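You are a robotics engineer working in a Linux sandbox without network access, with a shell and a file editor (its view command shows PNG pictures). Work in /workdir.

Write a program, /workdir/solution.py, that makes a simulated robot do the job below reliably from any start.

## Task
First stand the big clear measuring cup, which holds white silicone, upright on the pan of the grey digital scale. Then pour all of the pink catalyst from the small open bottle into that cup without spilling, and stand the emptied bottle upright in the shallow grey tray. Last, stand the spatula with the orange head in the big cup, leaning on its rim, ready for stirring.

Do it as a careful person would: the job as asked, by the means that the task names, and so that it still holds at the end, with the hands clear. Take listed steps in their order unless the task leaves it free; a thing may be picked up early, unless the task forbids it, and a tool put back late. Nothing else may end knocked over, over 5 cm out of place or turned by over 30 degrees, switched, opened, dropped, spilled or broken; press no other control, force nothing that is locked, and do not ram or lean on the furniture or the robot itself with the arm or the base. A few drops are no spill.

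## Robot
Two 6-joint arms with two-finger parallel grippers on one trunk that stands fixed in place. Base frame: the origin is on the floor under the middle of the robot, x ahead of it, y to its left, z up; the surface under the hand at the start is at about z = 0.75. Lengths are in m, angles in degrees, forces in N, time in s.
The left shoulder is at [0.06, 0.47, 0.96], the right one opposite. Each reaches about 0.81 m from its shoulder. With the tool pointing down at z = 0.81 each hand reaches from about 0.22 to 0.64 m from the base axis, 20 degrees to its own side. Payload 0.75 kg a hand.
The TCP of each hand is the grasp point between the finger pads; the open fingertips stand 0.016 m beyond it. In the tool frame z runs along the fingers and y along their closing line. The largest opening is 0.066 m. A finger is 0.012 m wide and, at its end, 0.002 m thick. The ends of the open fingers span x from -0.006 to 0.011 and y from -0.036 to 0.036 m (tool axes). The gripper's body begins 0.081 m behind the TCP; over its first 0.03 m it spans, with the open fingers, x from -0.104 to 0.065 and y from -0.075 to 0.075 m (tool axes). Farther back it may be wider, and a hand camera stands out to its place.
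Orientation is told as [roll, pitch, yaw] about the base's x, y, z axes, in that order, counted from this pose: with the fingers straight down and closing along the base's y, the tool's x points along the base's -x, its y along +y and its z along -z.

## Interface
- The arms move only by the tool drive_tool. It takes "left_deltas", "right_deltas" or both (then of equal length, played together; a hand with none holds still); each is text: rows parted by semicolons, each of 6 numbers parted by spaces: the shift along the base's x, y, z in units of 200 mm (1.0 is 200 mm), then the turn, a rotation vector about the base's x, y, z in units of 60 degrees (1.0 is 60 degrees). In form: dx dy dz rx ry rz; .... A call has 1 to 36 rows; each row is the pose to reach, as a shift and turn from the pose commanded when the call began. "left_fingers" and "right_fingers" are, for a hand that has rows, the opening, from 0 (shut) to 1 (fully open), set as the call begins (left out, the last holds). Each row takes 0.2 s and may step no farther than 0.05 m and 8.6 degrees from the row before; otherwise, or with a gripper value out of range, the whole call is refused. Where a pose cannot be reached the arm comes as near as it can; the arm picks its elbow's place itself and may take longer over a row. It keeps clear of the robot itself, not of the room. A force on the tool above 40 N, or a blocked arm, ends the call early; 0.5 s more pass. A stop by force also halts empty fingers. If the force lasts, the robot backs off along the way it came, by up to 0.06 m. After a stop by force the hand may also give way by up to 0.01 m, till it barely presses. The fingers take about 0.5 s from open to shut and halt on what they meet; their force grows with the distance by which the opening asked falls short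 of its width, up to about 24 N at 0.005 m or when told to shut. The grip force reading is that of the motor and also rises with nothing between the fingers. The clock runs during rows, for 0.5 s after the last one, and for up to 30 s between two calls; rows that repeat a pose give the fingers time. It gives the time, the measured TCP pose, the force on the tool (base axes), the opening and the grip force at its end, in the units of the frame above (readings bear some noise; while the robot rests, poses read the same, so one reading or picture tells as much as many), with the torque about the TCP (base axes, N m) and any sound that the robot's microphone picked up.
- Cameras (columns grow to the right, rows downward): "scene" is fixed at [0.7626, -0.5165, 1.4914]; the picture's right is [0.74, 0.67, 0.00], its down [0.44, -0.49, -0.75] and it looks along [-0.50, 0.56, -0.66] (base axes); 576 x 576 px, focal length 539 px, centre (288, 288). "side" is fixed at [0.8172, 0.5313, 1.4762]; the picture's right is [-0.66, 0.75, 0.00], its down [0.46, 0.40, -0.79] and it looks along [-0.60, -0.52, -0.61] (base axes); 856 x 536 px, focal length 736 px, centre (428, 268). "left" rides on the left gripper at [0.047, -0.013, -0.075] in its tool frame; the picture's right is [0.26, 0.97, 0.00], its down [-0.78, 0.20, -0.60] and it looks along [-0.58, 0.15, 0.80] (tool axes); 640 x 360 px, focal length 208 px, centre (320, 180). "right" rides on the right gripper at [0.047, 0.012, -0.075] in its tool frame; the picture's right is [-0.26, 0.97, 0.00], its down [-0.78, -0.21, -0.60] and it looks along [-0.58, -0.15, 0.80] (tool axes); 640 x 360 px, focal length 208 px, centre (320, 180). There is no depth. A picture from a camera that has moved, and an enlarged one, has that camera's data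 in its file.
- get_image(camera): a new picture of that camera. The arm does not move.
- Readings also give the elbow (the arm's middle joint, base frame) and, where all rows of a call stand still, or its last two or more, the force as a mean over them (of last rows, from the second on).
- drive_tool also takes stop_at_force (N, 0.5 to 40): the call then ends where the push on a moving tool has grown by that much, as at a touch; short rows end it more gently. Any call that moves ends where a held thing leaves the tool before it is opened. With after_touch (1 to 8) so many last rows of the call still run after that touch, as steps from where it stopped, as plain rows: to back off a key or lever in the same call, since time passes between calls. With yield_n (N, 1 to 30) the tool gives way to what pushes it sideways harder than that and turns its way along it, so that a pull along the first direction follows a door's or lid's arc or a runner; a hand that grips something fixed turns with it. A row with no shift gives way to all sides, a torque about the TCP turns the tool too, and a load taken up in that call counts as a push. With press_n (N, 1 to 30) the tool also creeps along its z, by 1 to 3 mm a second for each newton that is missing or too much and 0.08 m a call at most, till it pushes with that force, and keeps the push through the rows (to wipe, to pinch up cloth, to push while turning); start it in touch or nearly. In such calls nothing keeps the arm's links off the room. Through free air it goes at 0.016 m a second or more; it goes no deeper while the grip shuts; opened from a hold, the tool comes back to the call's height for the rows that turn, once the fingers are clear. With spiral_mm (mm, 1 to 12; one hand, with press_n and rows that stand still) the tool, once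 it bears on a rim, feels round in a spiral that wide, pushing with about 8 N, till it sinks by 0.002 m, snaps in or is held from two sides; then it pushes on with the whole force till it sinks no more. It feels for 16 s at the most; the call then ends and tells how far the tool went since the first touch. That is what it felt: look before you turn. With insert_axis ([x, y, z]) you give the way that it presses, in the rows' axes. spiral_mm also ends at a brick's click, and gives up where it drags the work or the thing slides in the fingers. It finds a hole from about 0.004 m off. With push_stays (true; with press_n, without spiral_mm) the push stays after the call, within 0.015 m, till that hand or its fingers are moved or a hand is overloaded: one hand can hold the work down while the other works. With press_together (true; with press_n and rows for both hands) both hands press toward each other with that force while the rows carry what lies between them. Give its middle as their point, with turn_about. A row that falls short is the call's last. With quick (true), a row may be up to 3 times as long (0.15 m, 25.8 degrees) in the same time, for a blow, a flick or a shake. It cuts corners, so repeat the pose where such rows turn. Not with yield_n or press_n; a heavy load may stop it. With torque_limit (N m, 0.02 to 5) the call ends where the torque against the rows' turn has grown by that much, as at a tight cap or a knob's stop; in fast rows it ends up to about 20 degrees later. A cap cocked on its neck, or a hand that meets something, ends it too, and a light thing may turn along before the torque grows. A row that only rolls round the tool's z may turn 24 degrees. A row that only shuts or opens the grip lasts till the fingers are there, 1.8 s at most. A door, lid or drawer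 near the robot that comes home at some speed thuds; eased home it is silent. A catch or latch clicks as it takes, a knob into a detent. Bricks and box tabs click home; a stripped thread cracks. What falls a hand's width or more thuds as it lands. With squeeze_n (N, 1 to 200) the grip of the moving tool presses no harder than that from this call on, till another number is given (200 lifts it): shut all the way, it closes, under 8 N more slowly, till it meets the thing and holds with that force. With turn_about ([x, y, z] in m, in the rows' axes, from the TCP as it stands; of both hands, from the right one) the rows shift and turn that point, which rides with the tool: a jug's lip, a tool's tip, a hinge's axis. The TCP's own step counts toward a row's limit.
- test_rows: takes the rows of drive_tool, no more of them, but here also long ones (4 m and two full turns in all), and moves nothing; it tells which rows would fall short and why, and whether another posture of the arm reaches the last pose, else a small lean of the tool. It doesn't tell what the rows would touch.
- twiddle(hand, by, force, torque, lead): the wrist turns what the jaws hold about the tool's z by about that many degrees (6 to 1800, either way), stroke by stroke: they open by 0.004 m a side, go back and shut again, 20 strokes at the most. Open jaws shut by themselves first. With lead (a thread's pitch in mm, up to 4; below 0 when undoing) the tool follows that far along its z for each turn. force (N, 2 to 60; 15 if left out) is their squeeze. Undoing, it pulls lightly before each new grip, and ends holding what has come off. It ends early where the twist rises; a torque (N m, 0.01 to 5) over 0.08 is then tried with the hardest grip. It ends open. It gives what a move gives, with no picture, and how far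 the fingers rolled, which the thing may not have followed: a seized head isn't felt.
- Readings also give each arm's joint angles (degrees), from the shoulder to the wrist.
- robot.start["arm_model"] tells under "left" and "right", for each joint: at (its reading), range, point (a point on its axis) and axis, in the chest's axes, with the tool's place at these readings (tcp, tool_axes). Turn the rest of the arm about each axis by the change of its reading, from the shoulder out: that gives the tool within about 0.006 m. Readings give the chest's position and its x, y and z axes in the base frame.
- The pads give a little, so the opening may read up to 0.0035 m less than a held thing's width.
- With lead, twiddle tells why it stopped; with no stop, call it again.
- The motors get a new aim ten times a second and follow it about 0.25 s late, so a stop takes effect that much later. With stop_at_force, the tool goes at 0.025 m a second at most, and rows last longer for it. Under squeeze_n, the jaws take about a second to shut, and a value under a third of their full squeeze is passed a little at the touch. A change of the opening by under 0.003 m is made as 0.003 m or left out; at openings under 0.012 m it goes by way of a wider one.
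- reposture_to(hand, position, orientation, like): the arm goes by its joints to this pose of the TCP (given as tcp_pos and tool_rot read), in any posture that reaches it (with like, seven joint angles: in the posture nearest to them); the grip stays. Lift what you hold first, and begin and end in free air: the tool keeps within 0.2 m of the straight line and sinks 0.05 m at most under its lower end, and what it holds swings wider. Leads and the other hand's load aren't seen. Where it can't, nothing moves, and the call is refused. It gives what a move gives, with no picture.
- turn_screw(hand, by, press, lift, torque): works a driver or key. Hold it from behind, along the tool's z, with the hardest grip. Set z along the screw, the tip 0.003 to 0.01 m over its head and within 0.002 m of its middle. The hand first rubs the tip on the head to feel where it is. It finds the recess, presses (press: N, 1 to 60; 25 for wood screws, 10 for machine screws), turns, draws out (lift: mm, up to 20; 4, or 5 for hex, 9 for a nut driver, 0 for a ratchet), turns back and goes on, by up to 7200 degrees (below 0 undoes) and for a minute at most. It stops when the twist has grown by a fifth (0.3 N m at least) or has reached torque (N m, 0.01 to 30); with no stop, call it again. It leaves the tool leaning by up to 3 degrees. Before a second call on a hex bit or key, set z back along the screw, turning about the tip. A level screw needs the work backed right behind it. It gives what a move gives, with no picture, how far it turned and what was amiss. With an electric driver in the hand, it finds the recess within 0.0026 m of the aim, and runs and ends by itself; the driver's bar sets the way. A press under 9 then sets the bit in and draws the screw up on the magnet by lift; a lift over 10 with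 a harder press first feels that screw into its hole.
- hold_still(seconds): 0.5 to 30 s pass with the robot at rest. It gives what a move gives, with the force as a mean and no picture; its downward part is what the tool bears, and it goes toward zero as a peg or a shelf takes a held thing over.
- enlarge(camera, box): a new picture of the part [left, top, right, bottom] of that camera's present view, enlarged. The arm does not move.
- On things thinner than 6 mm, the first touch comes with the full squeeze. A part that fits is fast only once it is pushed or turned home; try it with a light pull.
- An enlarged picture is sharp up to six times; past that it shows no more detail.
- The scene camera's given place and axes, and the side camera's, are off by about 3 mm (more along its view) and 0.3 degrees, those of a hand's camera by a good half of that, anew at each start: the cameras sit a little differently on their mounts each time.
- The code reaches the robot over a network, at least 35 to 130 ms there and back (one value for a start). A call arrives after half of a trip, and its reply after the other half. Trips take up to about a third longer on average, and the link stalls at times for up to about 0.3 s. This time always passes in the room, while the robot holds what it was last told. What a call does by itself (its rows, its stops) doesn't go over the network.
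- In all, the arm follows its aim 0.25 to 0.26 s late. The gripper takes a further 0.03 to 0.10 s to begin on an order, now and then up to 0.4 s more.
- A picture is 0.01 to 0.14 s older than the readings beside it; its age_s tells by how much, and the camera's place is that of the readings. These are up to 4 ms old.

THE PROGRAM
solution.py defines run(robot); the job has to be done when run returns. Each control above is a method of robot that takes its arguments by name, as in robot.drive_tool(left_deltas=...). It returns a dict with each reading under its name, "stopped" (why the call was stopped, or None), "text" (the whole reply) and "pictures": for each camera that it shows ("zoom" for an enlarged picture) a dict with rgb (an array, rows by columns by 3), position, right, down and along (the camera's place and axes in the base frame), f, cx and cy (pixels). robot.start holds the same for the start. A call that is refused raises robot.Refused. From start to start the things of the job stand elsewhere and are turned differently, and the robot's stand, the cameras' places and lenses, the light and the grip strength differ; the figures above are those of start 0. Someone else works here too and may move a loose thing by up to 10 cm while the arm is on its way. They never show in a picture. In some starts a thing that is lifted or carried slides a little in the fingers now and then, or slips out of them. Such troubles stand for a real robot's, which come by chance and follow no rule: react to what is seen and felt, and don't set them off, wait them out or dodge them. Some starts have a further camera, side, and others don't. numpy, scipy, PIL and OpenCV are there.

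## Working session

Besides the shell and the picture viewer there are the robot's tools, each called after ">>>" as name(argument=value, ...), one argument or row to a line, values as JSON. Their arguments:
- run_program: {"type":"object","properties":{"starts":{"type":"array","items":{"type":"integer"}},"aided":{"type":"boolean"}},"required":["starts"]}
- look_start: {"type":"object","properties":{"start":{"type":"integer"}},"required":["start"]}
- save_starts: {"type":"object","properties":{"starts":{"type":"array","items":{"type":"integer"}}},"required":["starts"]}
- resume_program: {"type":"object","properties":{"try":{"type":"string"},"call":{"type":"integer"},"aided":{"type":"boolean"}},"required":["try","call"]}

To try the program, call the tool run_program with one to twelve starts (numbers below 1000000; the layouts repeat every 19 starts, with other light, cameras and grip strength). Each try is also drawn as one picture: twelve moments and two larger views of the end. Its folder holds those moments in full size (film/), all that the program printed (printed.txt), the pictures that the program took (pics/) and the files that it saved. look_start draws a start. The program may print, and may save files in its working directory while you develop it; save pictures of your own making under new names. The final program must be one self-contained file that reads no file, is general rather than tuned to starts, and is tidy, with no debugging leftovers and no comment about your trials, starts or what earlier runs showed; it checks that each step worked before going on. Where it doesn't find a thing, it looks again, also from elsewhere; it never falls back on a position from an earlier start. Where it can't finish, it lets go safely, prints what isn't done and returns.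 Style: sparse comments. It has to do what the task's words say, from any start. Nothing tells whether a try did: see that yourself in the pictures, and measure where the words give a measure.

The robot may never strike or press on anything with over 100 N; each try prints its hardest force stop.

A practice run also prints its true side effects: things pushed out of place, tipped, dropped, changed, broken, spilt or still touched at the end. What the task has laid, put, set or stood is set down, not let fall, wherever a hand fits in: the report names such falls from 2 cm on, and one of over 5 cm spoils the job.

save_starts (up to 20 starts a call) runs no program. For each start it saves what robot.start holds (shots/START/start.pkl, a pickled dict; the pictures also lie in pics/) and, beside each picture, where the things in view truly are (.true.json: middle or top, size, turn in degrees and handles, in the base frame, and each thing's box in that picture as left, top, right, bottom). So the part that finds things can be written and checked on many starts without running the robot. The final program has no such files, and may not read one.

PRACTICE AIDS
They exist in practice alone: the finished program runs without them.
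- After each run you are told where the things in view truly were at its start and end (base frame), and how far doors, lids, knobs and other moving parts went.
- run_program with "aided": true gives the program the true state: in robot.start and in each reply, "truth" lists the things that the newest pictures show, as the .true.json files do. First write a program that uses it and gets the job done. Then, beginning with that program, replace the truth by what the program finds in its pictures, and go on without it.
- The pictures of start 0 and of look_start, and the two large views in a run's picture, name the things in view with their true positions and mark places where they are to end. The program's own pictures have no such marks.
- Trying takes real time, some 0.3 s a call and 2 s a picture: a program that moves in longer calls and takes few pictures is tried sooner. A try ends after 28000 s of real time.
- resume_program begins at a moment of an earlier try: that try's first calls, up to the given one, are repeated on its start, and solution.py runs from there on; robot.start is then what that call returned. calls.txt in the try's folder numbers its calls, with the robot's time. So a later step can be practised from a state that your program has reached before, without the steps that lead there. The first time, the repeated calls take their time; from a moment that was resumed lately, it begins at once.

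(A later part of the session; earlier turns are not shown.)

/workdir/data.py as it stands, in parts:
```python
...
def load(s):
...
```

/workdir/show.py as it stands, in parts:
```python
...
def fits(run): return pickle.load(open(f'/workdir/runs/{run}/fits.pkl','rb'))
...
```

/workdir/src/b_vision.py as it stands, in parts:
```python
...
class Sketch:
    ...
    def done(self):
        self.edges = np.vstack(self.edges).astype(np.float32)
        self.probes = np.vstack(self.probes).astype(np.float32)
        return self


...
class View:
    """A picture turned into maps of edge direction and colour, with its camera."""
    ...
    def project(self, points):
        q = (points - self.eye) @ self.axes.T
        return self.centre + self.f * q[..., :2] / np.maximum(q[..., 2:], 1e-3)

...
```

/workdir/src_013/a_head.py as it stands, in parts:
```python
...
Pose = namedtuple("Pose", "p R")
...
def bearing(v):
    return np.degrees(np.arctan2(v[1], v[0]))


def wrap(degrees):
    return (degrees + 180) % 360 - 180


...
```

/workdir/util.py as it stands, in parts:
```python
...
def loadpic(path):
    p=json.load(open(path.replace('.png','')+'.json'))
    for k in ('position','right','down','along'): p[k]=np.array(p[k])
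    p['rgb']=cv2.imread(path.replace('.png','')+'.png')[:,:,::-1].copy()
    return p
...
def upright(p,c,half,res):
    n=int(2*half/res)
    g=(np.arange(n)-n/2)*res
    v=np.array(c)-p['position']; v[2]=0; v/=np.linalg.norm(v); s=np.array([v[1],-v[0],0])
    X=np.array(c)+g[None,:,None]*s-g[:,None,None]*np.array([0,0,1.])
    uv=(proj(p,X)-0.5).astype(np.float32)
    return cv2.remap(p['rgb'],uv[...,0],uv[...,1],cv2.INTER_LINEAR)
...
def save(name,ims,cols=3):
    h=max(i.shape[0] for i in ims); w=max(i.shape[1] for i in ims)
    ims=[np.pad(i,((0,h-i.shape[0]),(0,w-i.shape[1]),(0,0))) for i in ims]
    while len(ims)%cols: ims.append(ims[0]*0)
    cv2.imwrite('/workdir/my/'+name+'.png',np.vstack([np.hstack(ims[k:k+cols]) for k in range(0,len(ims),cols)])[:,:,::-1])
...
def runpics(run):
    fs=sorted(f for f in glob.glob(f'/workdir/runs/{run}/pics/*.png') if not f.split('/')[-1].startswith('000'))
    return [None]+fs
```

```bash
cd /workdir && cat src/d_job.py src/z_debug.py; cat build.sh; ls
```

```text
# ---------------------------------------------------------------- the job

CUP_GRIP, CUP_WALL = 0.087, 0.0435
BOTTLE_GRIP, BOTTLE_DEPTH, BOTTLE_PITCH, POUR_PITCH = 0.052, 0.008, 36, 5
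SPATULA_GRIP = 0.165
HALF_OPEN = 0.6
MISHAPS_BORNE = 10


class Load:
    """A thing in the fingers: where it came from, and its pose in the tool's axes."""

    def __init__(self, arm, thing, pose, widths, opening):
        self.arm, self.thing, self.widths, self.opening = arm, thing, widths, opening
        self.source, (self.pitch, self.roll) = pose.p, arm.wanted[3:]
        frame, place = arm.frame(arm.wanted), flat(arm.wanted) + arm.p[2] * Z
        self.first = self.grip = arm.held(thing, Pose(frame.T @ (pose.p - place), frame.T @ pose.R))

    def gripped(self):
        return self.widths[0] < self.arm.width < self.widths[1]

    def check(self, limit=np.inf):
        """Follows a slide between the pads; one beyond the limit calls for a new grip."""
        if not self.gripped():
            raise Mishap(f"the {self.thing.name} is not in the grip")
        self.grip = self.arm.held(self.thing, self.grip)
        if slide(self.first, self.grip) > limit:
            raise Mishap(f"the {self.thing.name} has slid in the fingers")

    def point(self, own):
        return self.grip.p + self.grip.R @ own

    def standing(self, place):
        """The stance in which the thing stands at this place as it stood before."""
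        turned = Rotation.from_matrix(self.grip.R @ self.first.R.T).as_rotvec(degrees=True)[1]
        pitch = self.pitch + np.clip(-turned * np.cos(np.radians(self.roll)), -8, 20)
        return self.arm.bringing(self.grip.p, place, pitch, self.roll)


class Job:
    def __init__(self, robot):
        self.robot = robot
        self.left, self.right = Arm(robot, "left"), Arm(robot, "right")
        self.room = RoomCameras(robot)
        self.scale = self.cup = self.tray = self.load = None
        self.cup_look = CUP
        self.to_do = [self.stand_cup_on_scale, self.pour_catalyst_into_cup,
                      self.stand_bottle_in_tray, self.stand_spatula_in_cup]

    # ------------------------------------------------------------ finding

    def floor(self, thing, x, y):
        if self.scale is None or thing is SCALE:
            return TABLE + 0 * x
        return TABLE + PAN_HEIGHT * (np.maximum(abs(x - self.scale.p[0]), abs(y - self.scale.p[1])) < PAN_HALF)

    def locate(self, thing, arm):
        pose = self.room.find(thing, self.floor)
        if pose is None:
            arm.park()
            pose = self.room.find(thing, self.floor) or arm.look_around(thing, self.floor)
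        if pose is None:
            raise Mishap(f"the {thing.name} is not to be found")
        return pose

    def visit(self, arm, thing, stance_for):
        """Goes to look at the thing with the hand's camera."""
        pose = self.locate(thing, arm)
        arm.travel(stance_for(pose))
        pose = arm.sight(thing, pose, learn=True)
        if pose is None:
            raise Mishap(f"the {thing.name} is not where it was")
        return pose

    @staticmethod
    def home_in(arm, thing, pose, stance_for):
        for _ in range(3):
            arm.settle(stance_for(pose), within=0.005)
            guess, pose = pose, arm.sight(thing, pose)
            if pose is None:
                raise Mishap(f"the {thing.name} is not where it was")
            if apart(pose.p, guess.p) < 0.008:
                break
        return pose

    def follow_up(self, thing, pose):
        """The same pose, or the thing's new one if it has been moved."""
        now = None if self.room.still_see(thing, pose) else self.room.find(thing, self.floor)
        return now if now and apart(now.p, pose.p) > 0.015 else pose

    def cup_has_moved(self):
        before, self.cup = self.cup, self.follow_up(self.cup_look, self.cup)
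        if apart(self.cup.p, self.scale.p) > 0.035:
            self.to_do.insert(0, self.stand_cup_on_scale)
            raise Mishap("the cup is off the pan")
        return self.cup is not before

    def tray_has_moved(self):
        before, self.tray = self.tray, self.follow_up(TRAY, self.tray)
        return self.tray is not before

    # ------------------------------------------------------------ holding

    def pick_up(self, arm, thing, pose, widths, opening):
        """Shuts the fingers if the thing is still between them, and lifts it a little to try the grip."""
        now = arm.sight(thing, pose)
        if now is None or apart(now.p, pose.p) > 0.012:
            raise Mishap(f"the {thing.name} is not between the fingers")
        arm.fingers(0)
        self.load = Load(arm, thing, pose, widths, opening)
        if self.load.gripped():
            arm.rise(arm.p[2] + 0.028, 0.4)
        self.load.check(0.012)

    def set_down(self, place):
        if abs(self.load.arm.touch_down(self.load.standing(place))) > 0.015:
            raise Mishap(f"the {self.load.thing.name} does not rest where it should")
        self.release()

    def release(self):
        self.load.arm.fingers(self.load.opening)
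        self.load = None

    def put_back(self):
        load, arm = self.load, self.load.arm
        if load.gripped():
            home = load.standing(load.source)
            if apart(arm.p, home) > 0.03 or abs(arm.wanted[4] - home[4]) > 20:
                arm.withdraw()
                arm.go(arm.overhead(home), 0.6)
            if arm.p[2] > home[2] + 0.06:
                arm.settle(home + 0.05 * UP, 0.6)
                load.check()
            arm.touch_down(load.standing(load.source))
        self.release()

    def clear_hands(self):
        for _ in range(3):
            try:
                if self.load:
                    self.put_back()
                self.left.park()
                self.right.park()
                return
            except Mishap:
                continue

    # ------------------------------------------------------------ the cup

    def stand_cup_on_scale(self):
        arm, thing = self.left, self.cup_look

        def pinch(foot, side, above):
            """One finger inside the cup and one outside; side 0 is the near wall."""
            place = foot - turn(Z, side) @ arm.outward(foot) * CUP_WALL + (CUP_GRIP + above) * Z
            roll = wrap(90 - side + arm.heading(place) - arm.heading(foot))
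            return stance(place, 90 - 4 * np.cos(np.radians(side)), roll)

        def side_for(cup):
            return 0 if apart(cup.p, arm.shoulder) > 0.25 and cup.p[0] > 0.27 else 180

        def pan():
            return flat(self.scale.p) + (TABLE + PAN_HEIGHT) * Z

        arm.fingers(HALF_OPEN)
        self.cup = None
        self.scale = self.scale or self.visit(arm, SCALE, lambda scale: pinch(scale.p, 30, 0.125))
        cup = self.visit(arm, thing, lambda cup: pinch(cup.p, side_for(cup), 0.09))
        side = 0 if arm.wanted[4] > 0 else 180
        cup = self.home_in(arm, thing, cup, lambda cup: pinch(cup.p, side, 0.07))
        arm.settle(pinch(cup.p, side, 0), 0.5)
        self.pick_up(arm, thing, cup, (0.001, 0.012), HALF_OPEN)
        arm.rise(self.load.standing(pan())[2] + 0.04, 0.4)
        self.load.check(0.02)
        self.scale = self.follow_up(SCALE, self.scale)
        arm.settle(self.load.standing(pan() + 0.04 * Z), 0.5)
        self.load.check()
        self.set_down(pan())
        arm.settle(arm.wanted + 0.085 * UP, 0.5, 0.015)
        cup = arm.sight(thing, Pose(pan(), np.eye(3)))
        arm.park()
        self.scale = self.follow_up(SCALE, self.scale)
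        if cup is None or apart(cup.p, pan()) > 0.025:
            raise Mishap("the cup does not stand well on the pan")

    # ------------------------------------------------------------ the bottle

    def face_cup(self):
        """Looks at the cup from where the right hand will work over it."""
        arm = self.right
        self.cup = self.cup or self.visit(
            arm, self.cup_look, lambda cup: stance(cup.p - 0.05 * arm.outward(cup.p) + 0.22 * Z, POUR_PITCH, -160))

    def face_tray(self):
        arm = self.right
        self.tray = self.tray or self.visit(
            arm, TRAY, lambda tray: stance(tray.p - 0.04 * arm.outward(tray.p) + 0.2 * Z, 25, -160))

    def take_bottle(self, thing):
        arm = self.right

        def behind(bottle, distance):
            radius = max(apart(bottle.p, arm.shoulder) + BOTTLE_DEPTH - distance, 0.29)
            place = arm.at(radius, arm.heading(bottle.p), bottle.p[2] + BOTTLE_GRIP + 0.3 * distance)
            return stance(place, BOTTLE_PITCH, 0)

        arm.fingers(1)
        bottle = self.visit(arm, thing, lambda bottle: behind(bottle, 0.11))
        bottle = self.home_in(arm, thing, bottle, lambda bottle: behind(bottle, 0.06))
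        arm.settle(behind(bottle, 0), 0.4)
        self.pick_up(arm, BARE_BOTTLE, bottle, (0.036, 0.05), 1)
        clear = arm.wanted[:3] - 0.02 * arm.outward(arm.p) - 0.015 * arm.leftward(arm.p)
        arm.settle(stance(flat(clear) + 1.0 * Z, BOTTLE_PITCH, 0), 0.5, 0.015)
        self.load.check(0.02)

    def pour_catalyst_into_cup(self):
        arm = self.right

        def tipped(roll, above):
            spout = self.load.point((BOTTLE_HEIGHT + 0.012) * Z)
            s = arm.bringing(spout, self.cup.p - 0.008 * arm.outward(self.cup.p), POUR_PITCH, roll)
            s[2] = self.cup.p[2] + CUP_HEIGHT + above
            return s

        if self.cup_look is MIXTURE:
            return
        arm.fingers(1)
        self.face_tray()
        self.face_cup()
        self.take_bottle(BOTTLE)
        self.cup_has_moved()
        for _ in range(3):
            arm.settle(tipped(0, 0.11), 0.5, 0.01)
            self.load.check(0.02)
            arm.go(tipped(-25, 0.095), 0.5)
            arm.settle(tipped(-50, 0.064), 0.5)
            if not self.cup_has_moved():
                break
            arm.rise(arm.wanted[2] + 0.05, 0.5)
        self.load.check()
        for roll in range(-65, -171, -15):
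            arm.correct(0.7)
            arm.go(tipped(roll, 0.064), 0.35)
        self.let_drain()
        self.cup_look = MIXTURE
        arm.settle(tipped(-170, 0.11), 0.5, 0.015)
        for roll in (-130, -90, -50, 0):
            arm.correct(0.7)
            arm.go(tipped(roll, 0.11))

    def let_drain(self):
        """Waits until no catalyst shows in the shoulder of the upturned bottle."""
        shoulder = np.array([[self.load.point(p) for p in np.r_[ring(0.004, 0.084), ring(0.008, 0.078)]]])
        for _ in range(4):
            self.robot.hold_still(seconds=5)
            if self.right.own_view().share_of(PINK, shoulder)[0] < 0.4:
                break

    def spot_in_tray(self):
        """Near the tray's middle, but within the arm's reach and out of the hand's way to the cup."""
        shifts = np.array(patch(np.linspace(-0.04, 0.04, 17), np.linspace(-0.012, 0.012, 5), 0))
        spots = flat(self.tray.p) + shifts @ self.tray.R.T + (TABLE + TRAY_FLOOR) * Z
        costs = [np.linalg.norm(shift) + 6 * max(0.295 - spot[0], 0) + 3 * max(0.19 - apart(spot, self.scale.p), 0)
                 for shift, spot in zip(shifts, spots)]
        return spots[np.argmin(costs)]

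    def stand_bottle_in_tray(self):
        arm = self.right
        if self.load is None:
            self.take_bottle(BARE_BOTTLE)
        self.load.check()
        arm.go(self.load.standing(self.spot_in_tray() + 0.19 * Z), 0.6)
        self.tray_has_moved()
        for _ in range(3):
            self.load.check()
            arm.settle(self.load.standing(self.spot_in_tray() + 0.055 * Z), 0.6)
            if not self.tray_has_moved():
                break
        self.load.check()
        spot = self.spot_in_tray()
        self.set_down(spot)
        start, back = arm.wanted, np.r_[-arm.outward(arm.p), 0, 0]
        arm.go(start + 0.06 * UP + 0.035 * back, 0.4)
        arm.settle(start + 0.07 * UP + 0.1 * back, 0.6, 0.015)
        bottle = arm.sight(BARE_BOTTLE, Pose(spot, np.eye(3)))
        arm.park()
        self.tray_has_moved()
        room = np.array([TRAY_LENGTH, TRAY_WIDTH]) / 2 - BOTTLE_RADIUS
        if bottle is None or np.any(abs((bottle.p - self.tray.p) @ self.tray.R)[:2] > room):
            raise Mishap("the bottle does not stand in the tray")

    # ------------------------------------------------------------ the spatula

    def take_spatula(self):
        arm = self.right

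        def over(spatula, above):
            place = flat(spatula.p + spatula.R[:, 0] * (SPATULA_LENGTH / 2 - SPATULA_GRIP))
            roll = wrap(arm.heading(place) - bearing(spatula.R[:, 0]))
            return stance(place + (spatula.p[2] + FINGERTIP + above) * Z, 90, roll)

        arm.fingers(HALF_OPEN)
        spatula = self.visit(arm, SPATULA, lambda spatula: over(spatula, 0.13))
        spatula = self.home_in(arm, SPATULA, spatula, lambda spatula: over(spatula, 0.055))
        arm.settle(over(spatula, 0.04))
        arm.touch_down(over(spatula, 0), 0.013)
        self.pick_up(arm, SPATULA, spatula, (0.009, 0.019), HALF_OPEN)

    def stand_spatula_in_cup(self):
        arm = self.right

        def tip_at(height, pitch, across=0.0):
            """The head hangs down; the handle leans away from the hand and toward one finger."""
            lean = unit(1.25 * arm.outward(self.cup.p) - side * arm.leftward(self.cup.p))
            tip = self.load.point([SPATULA_LENGTH / 2, 0, 0.004])
            return arm.bringing(tip, self.cup.p + height * Z - across * lean, pitch, side * 168)

        self.face_cup()
        self.take_spatula()
        side = 1 if arm.wanted[4] > 0 else -1
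        arm.withdraw()
        arm.go(stance(arm.at(0.42, arm.heading(arm.p), 1.06), 90, side * 168))
        self.cup_has_moved()
        arm.go(stance(arm.at(0.45, arm.heading(self.cup.p), 1.13), 15, side * 168), 0.7)
        for _ in range(3):
            self.load.check()
            arm.settle(tip_at(CUP_HEIGHT + 0.035, 5), 0.5)
            if not self.cup_has_moved():
                break
        self.load.check()
        arm.settle(tip_at(CUP_HEIGHT + 0.025, 5), 0.5)
        arm.settle(tip_at(0.07, 12, 0.005), 0.4)
        if arm.touch_down(tip_at(0.003, 15, 0.012), depth=0.002) > 0.04:
            raise Mishap("the spatula has not reached the bottom of the cup")
        arm.fingers(0.35)
        self.release()
        arm.go(arm.wanted + np.r_[arm.R @ [0.08, 0, -0.03], 0, 0], 0.4)
        arm.settle(stance(self.cup.p - 0.13 * arm.outward(self.cup.p) + 0.3 * Z, *arm.wanted[3:]), 0.6, 0.02)
        arm.park()
        if not self.spatula_leans_in_cup():
            raise Mishap("the spatula does not stand in the cup")

    def spatula_leans_in_cup(self):
        """Looks for the handle along every line that rises from the cup's bottom over its rim."""
        rims = self.cup.p + ring(CUP_RIM - 0.005, CUP_HEIGHT, np.arange(0, 360, 4))
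        tips = self.cup.p + np.vstack([ring(radius, 0.003, np.arange(0, 360, 20)) for radius in (0.015, 0.03)])
        ways = rims[:, None] - tips
        ways /= np.linalg.norm(ways, axis=2, keepdims=True)
        lines = (tips[:, None] + ways[:, :, None] * np.linspace(0.13, 0.21, 12)[:, None]).reshape(-1, 12, 3)
        views = (self.room.close_up(name, self.cup.p + 0.12 * Z, 0.14) for name in self.room.views)
        return any(view.share_of(TEAL, lines).max() > 0.6 for view in views)


def run(robot):
    job, mishaps = Job(robot), []
    job.clear_hands()
    while job.to_do and len(mishaps) < MISHAPS_BORNE:
        step = job.to_do[0]
        try:
            step()
            job.to_do.remove(step)
        except Mishap as mishap:
            mishaps.append(mishap)
            job.clear_hands()
    if job.to_do:
        print("Not done:", ", ".join(step.__name__.replace("_", " ") for step in job.to_do), f"({mishaps[-1]})")


# ================================================================ DEBUG HARNESS
import traceback, pickle, time
np.set_printoptions(suppress=True, linewidth=250, precision=3)
_S = dict(n=0, truth={}, t=0, log=[], fits=[], last=None, lines=[], track=[])
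_NAMES = {'big measuring cup': 'cup', 'catalyst bottle': 'bottle', 'drying tray': 'tray', 'mixing spatula': 'spatula', 'digital scale': 'scale'}
def _say(*a):
    _S['lines'].append('%6.1f ' % _S['t'] + ' '.join(str(x) for x in a))
class _Robot:
    def __init__(s, r):
        s._r = r; s.start = r.start; s.Refused = r.Refused; s._note(r.start)
        if globals().get('_NO_SIDE'):
            s.start = dict(r.start, pictures={k: v for k, v in r.start['pictures'].items() if k != 'side'})
    def _note(s, r):
        _S['t'] = r.get('t', _S['t'])
        for t in r.get('truth', []):
            if t['name'] in _NAMES:
                k = _NAMES[t['name']]; o = _S['truth'].get(k)
                if o is None or np.abs(np.subtract(o['centre'], t['centre'])).max() > .0015 or abs(o['tilt'] - t['tilt']) > 1:
                    _say('      TRUE', k, t['centre'], 'yaw', t['yaw'], 'tilt', t['tilt']); _S['truth'][k] = t
    def __getattr__(s, name):
        def call(**kw):
            r = getattr(s._r, name)(**kw); s._note(r); _S['calls'] = _S.get('calls', 0) + 1
            if name in ('get_image', 'enlarge'):
                _S['n'] += 1; _S['last'] = kw['camera'] + ('+' if name == 'enlarge' else '')
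            extra = {k: v for k, v in r.items() if not any(x in k for x in ('allow', 'stops so', 'left_', 'right_', 'chest', 'truth', 'pictures', 'text', 'stopped', 'age')) and k != 't'}
            if r.get('stopped') or (extra and name not in ('get_image', 'enlarge')): _say('  !!', name, r.get('stopped'), extra)
            _S['reply'] = r; _S['track'].append((_S['t'], name, dict(_S['truth']), [(a.p, a.R, a.width) for a in _S.get('arms', [])]))
            return r
        return call
def _wrap(cls, name, after):
    f = getattr(cls, name)
    def g(self, *a, **k):
        r = f(self, *a, **k); after(self, r, *a, **k); return r
    g.__name__ = name; setattr(cls, name, g)
def _view(self, r, picture): self.n, self.cam = _S['n'], _S['last']
_wrap(View, '__init__', _view)
def _fit(self, r, thing, guess, *a, **k):
    _S['fits'].append((self.n, self.cam, thing.name, tuple(guess), tuple(r[0]), float(r[1]), a, k, dict(_S['truth']), self.eye, self.axes))
    if self.cam not in ('scene', 'side'):
        _say('    fit', self.n, self.cam, thing.name, '%.2f' % r[1], 'seen %.2f' % self.share_seen(thing, r[0]), r[0].p, 'up', np.degrees(r[0].R[:2, 2]).round(1), 'yaw %.0f' % bearing(r[0].R[:, 0]))
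_wrap(View, 'fit', _fit)
def _go(self, r, s, *a, **k):
    rr = _S['reply']
    _say('        go', self.side[0], s, 'err', ((self.p - s[:3]) * 1000).round(1), 'off', (self.offset * [1000, 1000, 1000, 1, 1]).round(0), 'F', rr[self.side + '_contact_force'], 'w', self.width, 'q', np.round(self.joints).astype(int), '#%d' % _S['calls'])
_wrap(Arm, 'go', _go)
_wrap(Arm, 'swing', _go)
_wrap(Arm, 'fingers', lambda s, r, o: _say('  fingers', s.side, o, s.width))
_wrap(Arm, 'touch_down', lambda s, r, *a, **k: _say('  touch', s.side, round(r * 1000, 1)))
_wrap(Hand, 'sight', lambda s, r, t, *a, **k: _say('  sight', t.name, r and r.p))
_wrap(Hand, 'learn', lambda s, r, *a: _say('  learn', s.side, np.degrees(s.errors[:6]).round(1), (s.errors[6:] * 1000).round(1)))
_wrap(Hand, 'held', lambda s, r, t, g: r is g or _say('  held', t.name, r and ((r.p - g.p) * 1000).round(1), 'turn', r and Rotation.from_matrix(r.R @ g.R.T).as_rotvec(degrees=True).round(1)))
_wrap(RoomCameras, 'find', lambda s, r, t, *a, **k: _say('  find', t.name, r and r.p))
_wrap(RoomCameras, 'still_see', lambda s, r, t, *a, **k: _say('  still', t.name, r))
_wrap(View, 'share_of', lambda s, r, *a: _say('  share', s.n, s.cam, r.max().round(2)))
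_wrap(Job, '__init__', lambda s, r, *a: _S.update(arms=[s.left, s.right]))
for _n in ('stand_cup_on_scale', 'pour_catalyst_into_cup', 'stand_bottle_in_tray', 'stand_spatula_in_cup'): _wrap(Job, _n, lambda s, r, _n=_n: _say('DONE', _n))
_init = Mishap.__init__
def _mishap(self, *a): _init(self, *a); _say('MISHAP', *a)
Mishap.__init__ = _mishap
_run = run
def run(robot):
    t0 = time.time()
    try:
        _run(_Robot(robot))
    except Exception:
        _say('CRASH', traceback.format_exc())
    open('trace.txt', 'w').write('\n'.join(_S['lines']) + '\n')
    pickle.dump(_S['track'], open('track.pkl', 'wb'))
    pickle.dump(_S['fits'], open('fits.pkl', 'wb'))
    print('t', _S['t'], 'real %.0f' % (time.time() - t0), 'pics', _S['n'], 'done', sum('DONE' in l for l in _S['lines']), [l.strip()[:60].replace('MISHAP the ', '') for l in _S['lines'] if 'MISHAP' in l or 'CRASH' in l][:5])
cd /workdir
cat src/a_head.py src/b_vision.py src/c_arm.py src/d_job.py > solution.py
[ "$1" = final ] || cat src/z_debug.py >> solution.py
[ "$1" = noside ] && echo "_NO_SIDE = True" >> solution.py
python -c "import ast;ast.parse(open('solution.py').read())"; wc -l solution.py
build.sh
cstat.py
data.py
lastlog.sh
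my
pics
runs
shots
show.py
show_truth.py
slips.py
solution.py
src
src_013
start0
t_bottle.py
t_cal.py
t_cal2.py
t_global.py
t_hand.py
t_single.py
t_tray.py
t_zfit.py
t_zoom.py
tr.sh
util.py
vt.py
```

```bash
cd /workdir && cat tr.sh show.py slips.py t_bottle.py util.py data.py t_global.py vt.py; ls runs; ls runs/016_start6; cp -r src src_016
```

```text
# tr.sh run [from] [to] : condensed trace (-a as 4th arg: with moves)
f=/workdir/runs/$1/trace.txt
python - "$f" "${2:-0}" "${3:-9999}" "$4" <<'P'
import sys,re
L=open(sys.argv[1]).read().split('\n'); out=[]; pend={}
for l in L:
    try: t=float(l.split()[0])
    except: 
        if l.strip() and 'File' in l and 'solution' in l: out.append(l.strip())
        elif re.match(r'\S+(Error|Mishap)',l): out.append(l[:200])
        continue
    if not float(sys.argv[2])<=t<=float(sys.argv[3]): continue
    l=re.sub(r' +',' ',l).strip().replace('[ ','[').replace(' ]',']')
    if sys.argv[4]!='-a':
        if ' go ' in l or '+ ' in l: continue
        if 'TRUE' in l: pend[l.split()[2]]=l; continue
        out+=pend.values(); pend={}
    else: l=re.sub(r' F \[.*?\]','',l)
    out.append(l[:170])
print('\n'.join(out+list(pend.values())))
P
"""show.py run n n n ... : pictures with guess (blue) and fit (red)"""
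from vt import *
import pickle,glob
def fits(run): return pickle.load(open(f'/workdir/runs/{run}/fits.pkl','rb'))
THINGS={t.name:t for t in globals().values() if isinstance(t,Thing)}
def overlay(run,n,plain=False):
    F=util.runpics(run); p=util.loadpic(F[n]); v=View(p); im=v.rgb.copy()
    for f in [f for f in fits(run) if f[0]==n][-1:]:
        if f[0]==n and not plain and f[2] in THINGS:
            v.eye,v.axes=f[9],f[10]
            if '-g' in sys.argv: im=draw(v,THINGS[f[2]],Pose(*f[3]),im,(0,0,255))
            im=draw(v,THINGS[f[2]],Pose(*f[4]),im); cv2.putText(im,'%s %.2f'%(f[2],f[5]),(5,45),0,.6,(255,0,0),2)
    cv2.putText(im,'%s #%d'%(run,n),(5,20),0,.6,(255,0,0),2)
    k=min(640/im.shape[1],400/im.shape[0]); return cv2.resize(im,None,fx=k,fy=k,interpolation=cv2.INTER_AREA) if k<1 else im
if __name__=='__main__':
    ims=[]
    for a in sys.argv[1:]:
        if 'start' in a: run=a
        elif a[0]!='-': ims.append(overlay(run,int(a),'-p' in sys.argv))
    util.save('z',ims,2 if len(ims)<=4 else 3)
"""slips.py runs... : jumps of held things in the tool frame, and moves of things that nobody touches"""
import pickle,sys,glob,numpy as np
np.set_printoptions(suppress=True,precision=0)
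W={'cup':(0,0.001,0.012),'bottle':(1,0.036,0.0455),'spatula':(1,0.009,0.019)}
for run in [r for a in sys.argv[1:] for r in sorted(glob.glob('runs/'+a+'*'))]:
    try: T=pickle.load(open(run+'/track.pkl','rb'))
    except Exception: continue
    out=[]; last={}; prev={}
    for (t,name,truth,_),(_,_,_,arms) in zip(T,T[1:]):
        if not arms or name not in ('drive_tool','reposture_to'): continue
        for k,v in truth.items():
            c=np.array(v['centre']); held=False
            if k in W:
                i,a,b=W[k]; p,R,w=arms[i]; loc=R.T@(c-p)
                held=a<w<b and np.linalg.norm(loc)<0.13 and not (k=='bottle' and abs(w-0.04)<0.0008 and np.linalg.norm(loc)>0.05)
                if held and k in last and np.linalg.norm(loc-last[k])>0.008:
                    out.append('%.0f %s slid %s z=%.3f'%(t,k,(loc-last[k])*1000,c[2]))
                if held: last[k]=loc
                elif k in last:
                    del last[k]; held=True
                    if w<a: out.append('%.0f %s LOST hand z=%.3f'%(t,k,p[2]))
            if k in prev and not held and np.linalg.norm(c-prev[k])>0.008:
                d=min(np.linalg.norm(a[0]-prev[k]) for a in arms)
                out.append('%.0f %s moved %s hand %.0f mm off'%(t,k,(c-prev[k])*1000,d*1000))
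            prev[k]=c
    print(run[5:],'; '.join(out)[:600])
from vt import *
import pickle,glob,collections
R=collections.defaultdict(list); rng=np.random.default_rng(1)
for run in sorted(glob.glob('runs/014_start*')):
    F=pickle.load(open(run+'/fits.pkl','rb')); P=util.runpics(run[5:]); seen=set()
    for n,cam,name,guess,res,score,a,k,truth,eye,axes in F:
        if 'bottle' not in name or cam in('scene','side') or n in seen or truth['bottle']['tilt']>60 and cam!='right': continue
        if run.endswith('6') and n>56 or run.endswith('7') and n>40: continue
        seen.add(n); v=View(util.loadpic(P[n])); v.eye,v.axes=eye,axes
        th=BOTTLE if name=='bottle' else BARE_BOTTLE; g=Pose(*guess)
        if np.linalg.norm(eye)<0.2:
            p0,s0=v.fit(th,g,[0.012,0.002,0.01],[2,7,2],pivot=np.zeros(3)); ring0=p0.p+p0.R[:,2]*0.092; e=[]
            for d in ([-.017,0,-.022],[.02,0,0.01],[-.02,0,0.0]):
                p1,s1=v.fit(th,Pose(g.p+d,g.R),[0.012,0.002,0.01],[2,7,2],pivot=np.zeros(3))
                e.append(np.linalg.norm(p1.p+p1.R[:,2]*0.06-p0.p-p0.R[:,2]*0.06)*1000)
            loc=-p0.R.T@p0.p*1000
            R['held'].append((s0,max(e),loc[2],loc[0],np.degrees(np.arctan2(-p0.R[2,2],-p0.R[0,2]))))
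        else:
            p,s=v.fit(th,g,*a,**k); c=np.array(truth['bottle']['centre'])
            R[name+' '+cam[:5].replace('scene','room').replace('side+','room')].append((s,apart(p.p+p.R[:,2]*.054,c)*1000,(p.p[2]+.054-c[2])*1000,score))
for k,v in R.items(): print(k); print(np.round(np.array(v).T,2 if k!='held' else 1) if len(v)<26 else np.percentile(v,[0,10,50,90,100],axis=0).T.round(2))
import json,cv2,numpy as np
def loadpic(path):
    p=json.load(open(path.replace('.png','')+'.json'))
    for k in ('position','right','down','along'): p[k]=np.array(p[k])
    p['rgb']=cv2.imread(path.replace('.png','')+'.png')[:,:,::-1].copy()
    return p
def proj(p,X):
    d=np.asarray(X,float)-p['position']
    z=d@p['along']
    return np.stack([p['cx']+p['f']*(d@p['right'])/z,p['cy']+p['f']*(d@p['down'])/z],-1)
def ortho(p,c,z,half,res):
    n=int(2*half/res)
    g=(np.arange(n)-n/2)*res
    X=np.stack(np.broadcast_arrays(c[0]+g[None,:],c[1]-g[:,None],z),-1)
    uv=(proj(p,X)-0.5).astype(np.float32)
    return cv2.remap(p['rgb'],uv[...,0],uv[...,1],cv2.INTER_LINEAR)
def upright(p,c,half,res):
    n=int(2*half/res)
    g=(np.arange(n)-n/2)*res
    v=np.array(c)-p['position']; v[2]=0; v/=np.linalg.norm(v); s=np.array([v[1],-v[0],0])
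    X=np.array(c)+g[None,:,None]*s-g[:,None,None]*np.array([0,0,1.])
    uv=(proj(p,X)-0.5).astype(np.float32)
    return cv2.remap(p['rgb'],uv[...,0],uv[...,1],cv2.INTER_LINEAR)
def grid(im,step):
    im=im.copy(); n=im.shape[0]
    for k in range(-20,21):
        q=int(n/2+k*step)
        if 0<=q<n:
            col=(255,0,0) if k==0 else (0,0,255) if k%5==0 else (0,160,0)
            im[q,::4]=col; im[::4,q]=col
    return im
def save(name,ims,cols=3):
    h=max(i.shape[0] for i in ims); w=max(i.shape[1] for i in ims)
    ims=[np.pad(i,((0,h-i.shape[0]),(0,w-i.shape[1]),(0,0))) for i in ims]
    while len(ims)%cols: ims.append(ims[0]*0)
    cv2.imwrite('/workdir/my/'+name+'.png',np.vstack([np.hstack(ims[k:k+cols]) for k in range(0,len(ims),cols)])[:,:,::-1])
import glob
def runpics(run):
    fs=sorted(f for f in glob.glob(f'/workdir/runs/{run}/pics/*.png') if not f.split('/')[-1].startswith('000'))
    return [None]+fs
import json,glob,pickle,os
import numpy as np
STARTS=sorted(int(s) for s in os.listdir('/workdir/shots'))
def load(s):
    d=pickle.load(open(f'/workdir/shots/{s}/start.pkl','rb'))
    th={}; boxes={}
    for f in glob.glob(f'/workdir/shots/{s}/pics/*.true.json'):
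        cam=f.split('_')[-1].split('.')[0]
        for t in json.load(open(f))['things']:
            th[t['name']]=t
            if 'box' in t: boxes[cam,t['name']]=t['box']
    return d,th,boxes
from vt import *
from multiprocessing import Pool
cv2.setNumThreads(1)
def one(s):
    d,th,b=load(s); out=[]
    for cam in ('scene','side'):
        v=View(d['pictures'][cam])
        for thing in (CUP,BOTTLE,SCALE,TRAY,SPATULA):
            if NAMES[thing.name] not in th: continue
            t0=time.time(); T=true_pose(thing,th)
            c=[v.fit_on_table(thing,g) for g in v.search(thing,TABLE)]
            good=[(sc,p) for p,sc in c if np.linalg.norm(p.p-T.p)<.025]; bad=[(sc,p) for p,sc in c if np.linalg.norm(p.p-T.p)>=.025]
            g=max(good,key=lambda x:x[0]) if good else None; w=max(bad,key=lambda x:x[0]) if bad else (0,T)
            out.append((s,cam,thing.name,g[0] if g else 0,w[0],(g[1].p-T.p)[:2] if g else [np.nan]*2,wrap(bearing(g[1].R[:,0])-bearing(T.R[:,0])) if g else 0,v.share_seen(thing,T),w[1].p[:2],time.time()-t0))
    return out
if __name__=='__main__':
    with Pool(2) as P: R=sum(P.map(one,STARTS),[])
    np.set_printoptions(precision=3,suppress=True,linewidth=200)
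    for n in NAMES:
        r=[x for x in R if x[2]==n]
        e=np.array([x[5] for x in r])*1000
        print(n,'good',np.percentile([x[3] for x in r],[0,5,25,50,100]),'bad',np.percentile([x[4] for x in r],[50,95,100]),'err mean',np.nanmean(e,0),'|e|',np.nanpercentile(np.linalg.norm(e,axis=1),[50,90,100]),'t',np.mean([x[9] for x in r]))
        for x in r:
            if x[3]<x[4]+.08 or (n in('scale','spatula') and abs(x[6])>5): print('    ',x[0],x[1],round(x[3],2),round(x[4],2),'yaw',round(x[6]),'seen',round(x[7],2),x[8])
import sys,time
exec(open('/workdir/src/a_head.py').read()); exec(open('/workdir/src/b_vision.py').read())
import util
from data import *
NAMES={'cup':'big measuring cup','bottle':'catalyst bottle','scale':'digital scale','tray':'drying tray','spatula':'mixing spatula'}
def true_pose(thing,th):
    t=th[NAMES[thing.name]]
    R=turn(Z,t['yaw']+(90 if thing is SCALE else 0))
    p=np.array([*t['centre'][:2],t['foot_top_z'][0]])
    if thing is SCALE: p=p+R@[.022,0,0]
    return Pose(p,R)
def draw(view,thing,pose,im=None,col=(255,0,0),k=1):
    im=view.rgb.copy() if im is None else im
    sk=view.sketch(thing,pose); R=pose.R
    if not thing.turns: R=R@turn(Z,bearing(R.T@(view.eye-pose.p)))
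    for u,v in view.project(pose.p+sk.edges[:,:3]@R.T): cv2.circle(im,(int(u*k),int(v*k)),1,col,-1)
    return im
002_start0
005_start0
006_start0
007_start0
008_start0
009_start1
009_start1018
009_start23
009_start27
009_start32
010_start0
011_start0
012_start0
013_start0
013_start4
013_start9
014_start0
014_start2
014_start3
014_start5
014_start6
014_start7
015_start7
016_start10
016_start11
016_start12
016_start6
016_start7
016_start8
calls.txt
film
film.png
fits.pkl
pics
printed.txt
solution.py
trace.txt
track.pkl
```

```bash
cd /workdir && sh tr.sh 016_start6 130 260 | cut -c1-200 | head -120
```

```text
134.6 TRUE bottle [0.504, 0.094, 0.963] yaw -65.0 tilt 56
134.6 still cup True
134.6 fit 53 right empty bottle 0.74 seen 0.84 [0.043 0.001 0.023] up [-45.8 1.] yaw -119
157.1 TRUE bottle [0.481, 0.121, 0.964] yaw 172.0 tilt 137
140.8 TRUE cup [0.452, 0.1, 0.836] yaw 69.0 tilt 0
162.6 share 54 right 0.0
176.9 TRUE bottle [0.469, 0.118, 1.005] yaw -63.0 tilt 32
176.9 DONE pour_catalyst_into_cup
176.9 fit 55 right empty bottle 0.70 seen 0.95 [0.041 0.002 0.02] up [-49.4 0.1] yaw -115
181.8 TRUE bottle [0.305, -0.081, 1.021] yaw -65.0 tilt 2
181.8 still tray True
181.8 fit 57 right empty bottle 0.75 seen 0.87 [0.041 0.002 0.019] up [-49.9 -0.8] yaw -114
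187.8 TRUE bottle [0.307, -0.078, 0.861] yaw -65.0 tilt 0
187.8 still tray True
187.8 fit 59 right empty bottle 0.74 seen 0.83 [0.041 0.002 0.02] up [-49.6 -0.6] yaw -114
197.9 TRUE bottle [0.308, -0.077, 0.808] yaw -65.0 tilt 1
197.9 touch right 2.1
199.9 fingers right 1 0.066
203.8 fit 60 right empty bottle 0.45 seen 1.00 [0.306 -0.076 0.753] up [-0.3 0.4] yaw 0
203.8 sight empty bottle None
209.8 still tray True
209.8 MISHAP the bottle does not stand in the tray
212.4 fingers right 1 0.066
212.4 find empty bottle None
212.4 find empty bottle None
219.6 fit 73 right empty bottle 0.37 seen 1.00 [0.458 -0.296 0.749] up [0.1 -0.9] yaw -1
219.6 sight empty bottle None
219.6 fit 73 right empty bottle 0.84 seen 0.61 [0.752 -0.006 0.784] up [-2.1 -2.8] yaw -1
219.6 learn right [-0.4 -1.2 0.4 2.4 4.6 -2.9] [4. 3.3 3.5 2.6 0.3 4.]
219.6 fit 73 right empty bottle 0.84 seen 0.58 [0.746 -0.013 0.753] up [-0.1 -0.4] yaw -0
219.6 sight empty bottle [0.746 -0.014 0.753]
225.1 fit 74 right empty bottle 0.25 seen 0.78 [0.752 -0.024 0.746] up [0.2 0.4] yaw -1
225.1 sight empty bottle None
225.1 MISHAP the empty bottle is not where it was
233.9 fingers right 1 0.066
233.9 find empty bottle None
233.9 find empty bottle None
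242.1 fit 87 right empty bottle 0.83 seen 0.60 [0.75 -0.01 0.751] up [0.2 -0.4] yaw -0
242.1 learn right [-0.4 -1.2 0.4 2.2 4.6 -2.8] [4.1 3.4 3.5 2.6 0.3 4.1]
242.1 fit 87 right empty bottle 0.83 seen 0.60 [0.751 -0.013 0.75] up [0.1 -0.2] yaw -0
242.1 sight empty bottle [0.752 -0.013 0.75]
247.5 fit 88 right empty bottle 0.59 seen 0.66 [0.766 -0.03 0.757] up [-0.7 0.2] yaw -1
247.5 learn right [-0.4 -0.8 0.4 2.3 4.1 -2.7] [4.1 3.1 4.4 3.4 0.3 3.9]
247.5 fit 88 right empty bottle 0.59 seen 0.66 [0.766 -0.031 0.753] up [-0.5 0.3] yaw -1
247.5 sight empty bottle [0.765 -0.03 0.753]
249.1 !! drive_tool None {'right hand out of reach, approached as far as the arm can': 'row 3 (row 3: joint 2 at its end (1 is at the shoulder); short by 0.016 m and 0.0 
249.1 MISHAP the right hand fell short
251.7 !! drive_tool stopped in row 3 (right hand): the force on the tool passed its limit at 40 N (the readings are from after the stop); the commanded pose is now the me
251.7 MISHAP stopped in row 3 (right hand): the force on the tool passed its limit at 40 N (the readings are from after the stop); the commanded pose is now the measured 
253.9 !! drive_tool stopped in row 3 (right hand): the force on the tool passed its limit at 40 N (the readings are from after the stop); the commanded pose is now the me
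253.9 MISHAP stopped in row 3 (right hand): the force on the tool passed its limit at 40 N (the readings are from after the stop); the commanded pose is now the measured 
256.0 !! drive_tool stopped in row 3 (right hand): the force on the tool passed its limit at 40 N (the readings are from after the stop); the commanded pose is now the me
256.0 MISHAP stopped in row 3 (right hand): the force on the tool passed its limit at 40 N (the readings are from after the stop); the commanded pose is now the measured 
257.4 fingers right 1 0.066
257.4 find empty bottle None
```

```bash
cd /workdir && for r in 016_start6 016_start7 016_start8 016_start10 016_start11 016_start12; do echo $r; grep "fit" runs/$r/trace.txt | grep -i bottle | awk '{printf "%s:%s:%s ", $3,$4, ($5=="empty"?"e"$7:$6)}' | cut -c1-400; echo; done; cat runs/016_start6/pics/../../../shots/6/pics/*scene.true.json | python -c "
import json,sys
for t in json.load(sys.stdin)['things']: print({k:v for k,v in t.items() if k!='box'})"
```

```text
016_start6
42:scene+:0.92 43:side+:1.13 44:right:0.72 44:right:0.72 45:right:0.88 46:right:e0.83 47:right:e0.85 48:right:e0.86 49:right:e0.92 51:right:e0.85 53:right:e0.74 55:right:e0.70 57:right:e0.75 59:right:e0.74 60:right:e0.45 65:scene+:e0.24 66:side+:e0.26 67:side+:e0.28 70:scene+:e0.24 71:side+:e0.26 72:side+:e0.28 73:right:e0.37 73:right:e0.84 73:right:e0.84 74:right:e0.25 77:scene+:e0.23 78:side+:e0

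016_start7
37:scene+:0.98 38:side+:0.91 39:right:0.74 39:right:0.74 40:right:0.98 41:right:0.96 42:right:e0.68 43:right:e0.67 44:right:e0.69 45:right:e0.67 47:right:e0.73 49:right:e0.55 53:scene+:e0.21 54:side+:e0.29 55:scene+:e0.28 56:side+:e0.13 59:scene+:e0.21 60:side+:e0.29 61:scene+:e0.28 62:side+:e0.12 63:right:e0.34 63:right:e0.82 63:right:e0.81 64:right:e0.71 64:right:e0.72 67:scene+:e0.22 68:side+:e

016_start8
37:scene+:1.08 38:side+:1.06 39:right:0.88 39:right:0.88 40:right:0.96 41:right:e0.89 42:right:e0.89 43:right:e0.91 44:right:e0.89 47:right:e0.88 49:right:e0.88 51:right:e0.82 53:right:e0.83 55:right:e0.73 56:right:e0.56 

016_start10
33:scene+:0.95 34:side+:1.03 35:right:0.99 35:right:1.00 36:right:1.13 37:right:e0.85 38:right:e0.90 39:right:e0.84 40:right:e0.92 42:right:e0.89 44:right:e0.69 46:right:e0.71 48:right:e0.78 50:right:e0.71 51:right:e0.46 55:scene+:e0.29 56:side+:e0.28 57:scene+:e0.29 58:side+:e0.11 61:scene+:e0.29 62:side+:e0.28 63:scene+:e0.29 64:side+:e0.10 65:right:e0.81 65:right:e0.81 66:right:e0.70 66:right:e

016_start11
39:scene+:0.95 40:side+:1.01 41:right:1.04 41:right:1.04 42:right:1.13 43:right:e0.97 44:right:e1.07 45:right:e1.07 46:right:e1.00 48:right:e0.98 51:right:e0.82 53:right:e0.78 56:right:e0.89 59:right:e0.77 60:right:e0.70 

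016_start12
37:scene+:1.15 38:side+:0.97 39:right:0.87 39:right:0.87 40:right:0.94 41:right:e0.87 42:right:e0.86 43:right:e0.87 44:right:e0.86 46:right:e0.94 48:right:e0.87 50:right:e0.83 52:right:e0.86 54:right:e0.80 55:right:e0.66 

{'name': 'big measuring cup', 'centre': [0.443, 0.26, 0.811], 'size': [0.098, 0.098, 0.122], 'yaw': 70.0, 'tilt': 0, 'foot_top_z': [0.75, 0.872]}
{'name': 'scale pan', 'top': [0.442, 0.1, 0.775], 'size': [0.124, 0.12], 'yaw': -88.0}
{'name': 'catalyst bottle', 'centre': [0.454, -0.047, 0.804], 'size': [0.045, 0.045, 0.108], 'yaw': -75.0, 'tilt': 0, 'foot_top_z': [0.75, 0.858]}
{'name': 'drying tray', 'centre': [0.308, -0.079, 0.761], 'size': [0.18, 0.11, 0.022], 'yaw': 175.0, 'tilt': 0, 'foot_top_z': [0.75, 0.772]}
{'name': 'mixing spatula', 'centre': [0.416, -0.306, 0.754], 'size': [0.22, 0.034, 0.008], 'yaw': -7.0, 'tilt': 0, 'foot_top_z': [0.75, 0.758]}
{'name': 'scale power key', 'centre': [0.351, 0.147, 0.772], 'handles': [[0.351, 0.147, 0.773]], 'moves': 'slides', 'axis': [0.0, 0.0, -1.0], 'now': -0.0, 'shut_open': [0.0, 0.002]}
{'name': 'scale tare key', 'centre': [0.351, 0.053, 0.772], 'handles': [[0.351, 0.053, 0.773]], 'moves': 'slides', 'axis': [0.0, 0.0, -1.0], 'now': -0.0, 'shut_open': [0.0, 0.002]}
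{'name': 'digital scale', 'centre': [0.42, 0.1, 0.762], 'size': [0.145, 0.185, 0.025], 'yaw': -90.0, 'tilt': 0, 'foot_top_z': [0.75, 0.775]}
```

```bash
cd /workdir && python show.py 016_start6 42 43 44 45 46 60 016_start10 51 016_start8 56 016_start11 60 -p
```

```text
(no output)
```

View /workdir/my/z.png

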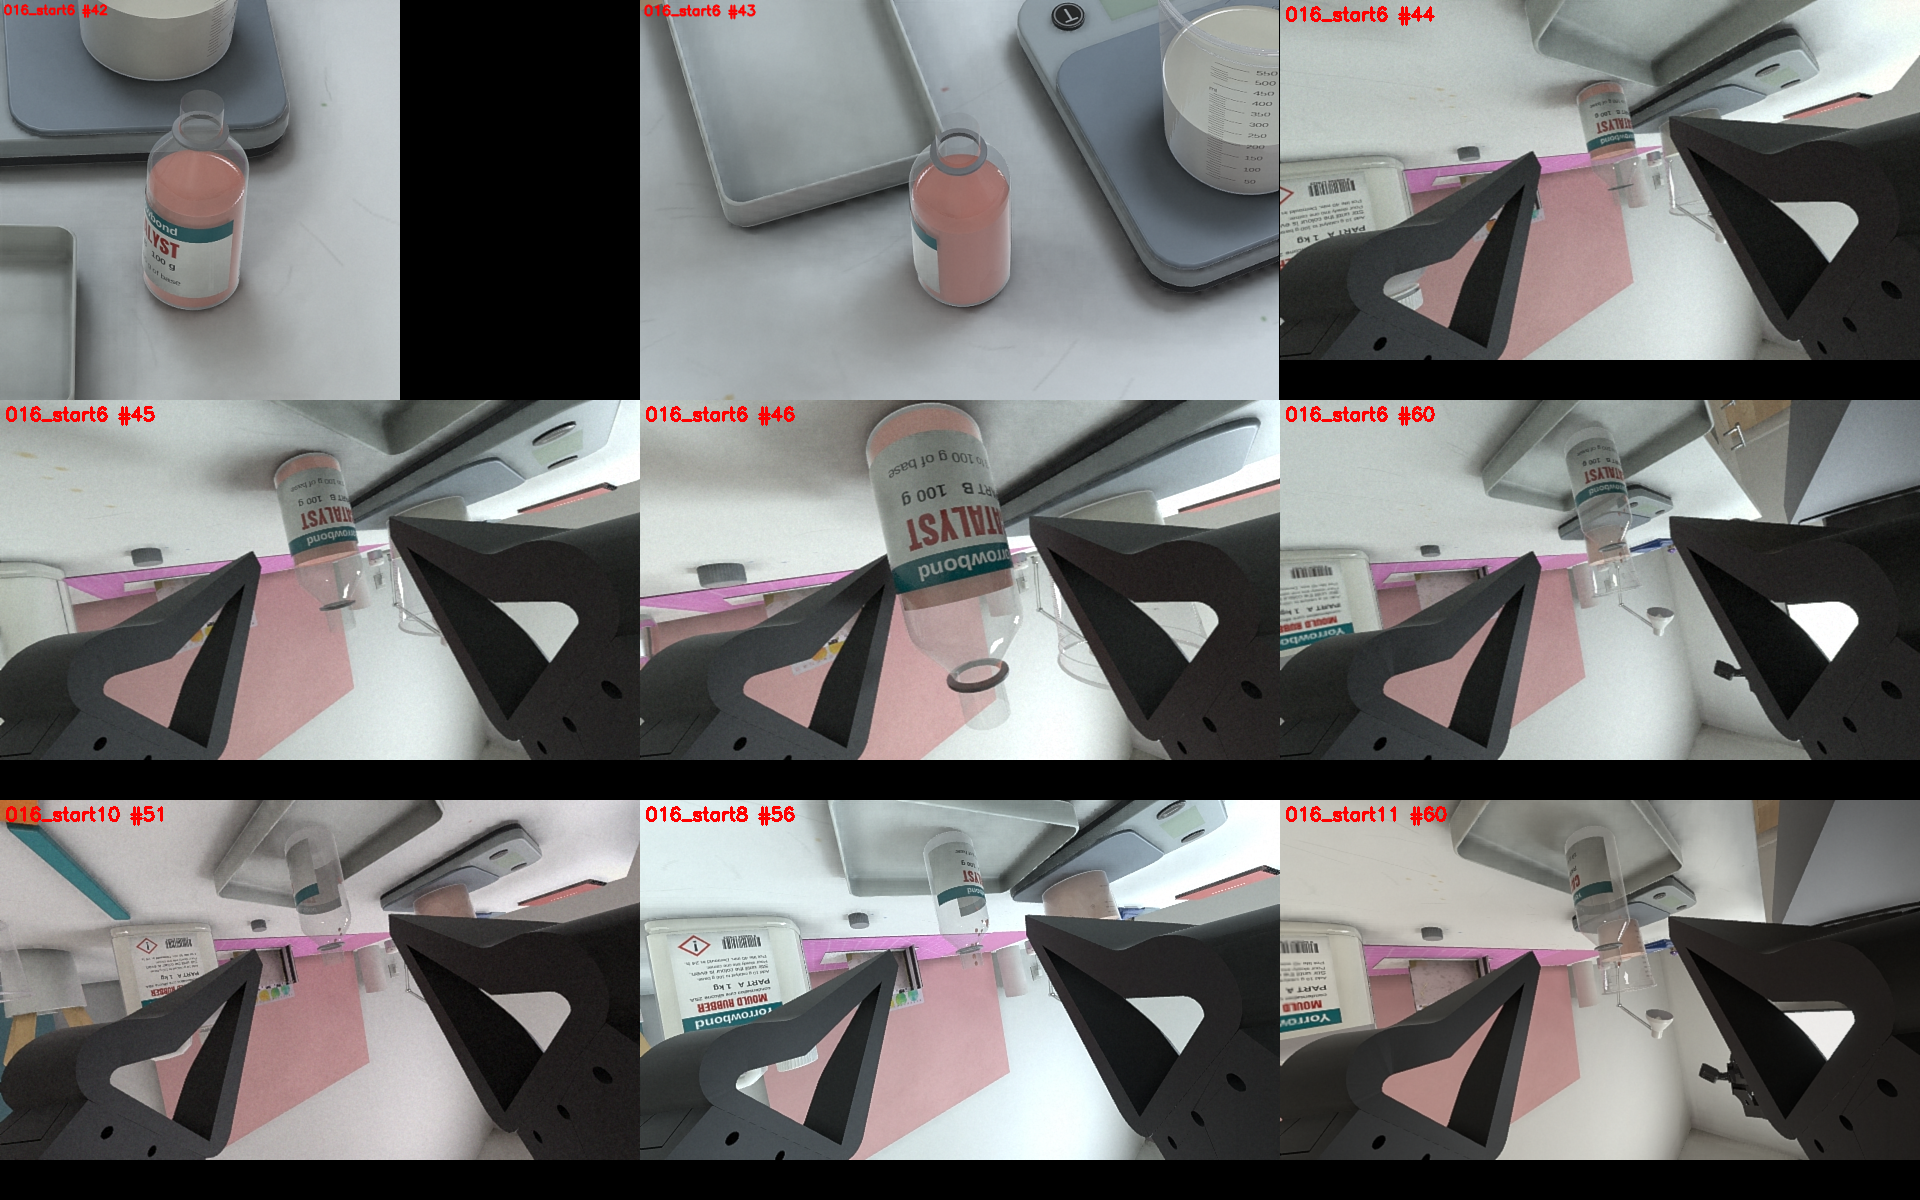

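```bash
cd /workdir && cat > t_unwrap.py <<'E'
from vt import *
import pickle,glob
ims=[]
for run in ['016_start6','016_start8','016_start11','016_start12','014_start0','014_start2']:
    F=pickle.load(open('runs/'+run+'/fits.pkl','rb')); P=util.runpics(run); done=set()
    for n,cam,name,guess,res,score,a,k,truth,eye,axes in F:
        if name!='bottle' or cam!='scene+' or cam in done: continue
        done.add(cam); v=View(util.loadpic(P[n])); p=Pose(*res)
        b=bearing(v.eye-p.p); A,Zz=np.meshgrid(np.radians(b+np.linspace(-85,85,240)),np.linspace(0.08,-0.01,360))
        uv=(v.project(p.p+np.dstack([.0225*np.cos(A),.0225*np.sin(A),Zz]))-0.5).astype(np.float32)
        im=cv2.remap(v.rgb,uv[...,0],uv[...,1],cv2.INTER_LINEAR)
        for z in range(0,80,10): y=int((0.08-z/1000)/0.09*359); im[y,::5]=(255,0,0); cv2.putText(im,str(z),(0,y),0,.4,(0,0,255),1)
        cv2.putText(im,'yaw %d'%wrap(truth['bottle']['yaw']-b),(100,15),0,.5,(0,0,255),1)
        ims.append(im)
        u=util.upright(util.loadpic(P[n]),p.p+0.075*Z,0.045,0.00025); u=u[:,60:300].copy()
        for z in range(40,120,10): y=int((0.12-z/1000)/0.09*360); u[y,::5]=(255,0,0); cv2.putText(u,str(z),(0,y),0,.4,(0,0,255),1)
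        for r in (-20,-10,0,10,20): u[::5,120+r*4]=(0,160,0)
        ims.append(u)
util.save('z',ims[::2]+ims[1::2],6)
E
python t_unwrap.py
```

```text
(no output)
```

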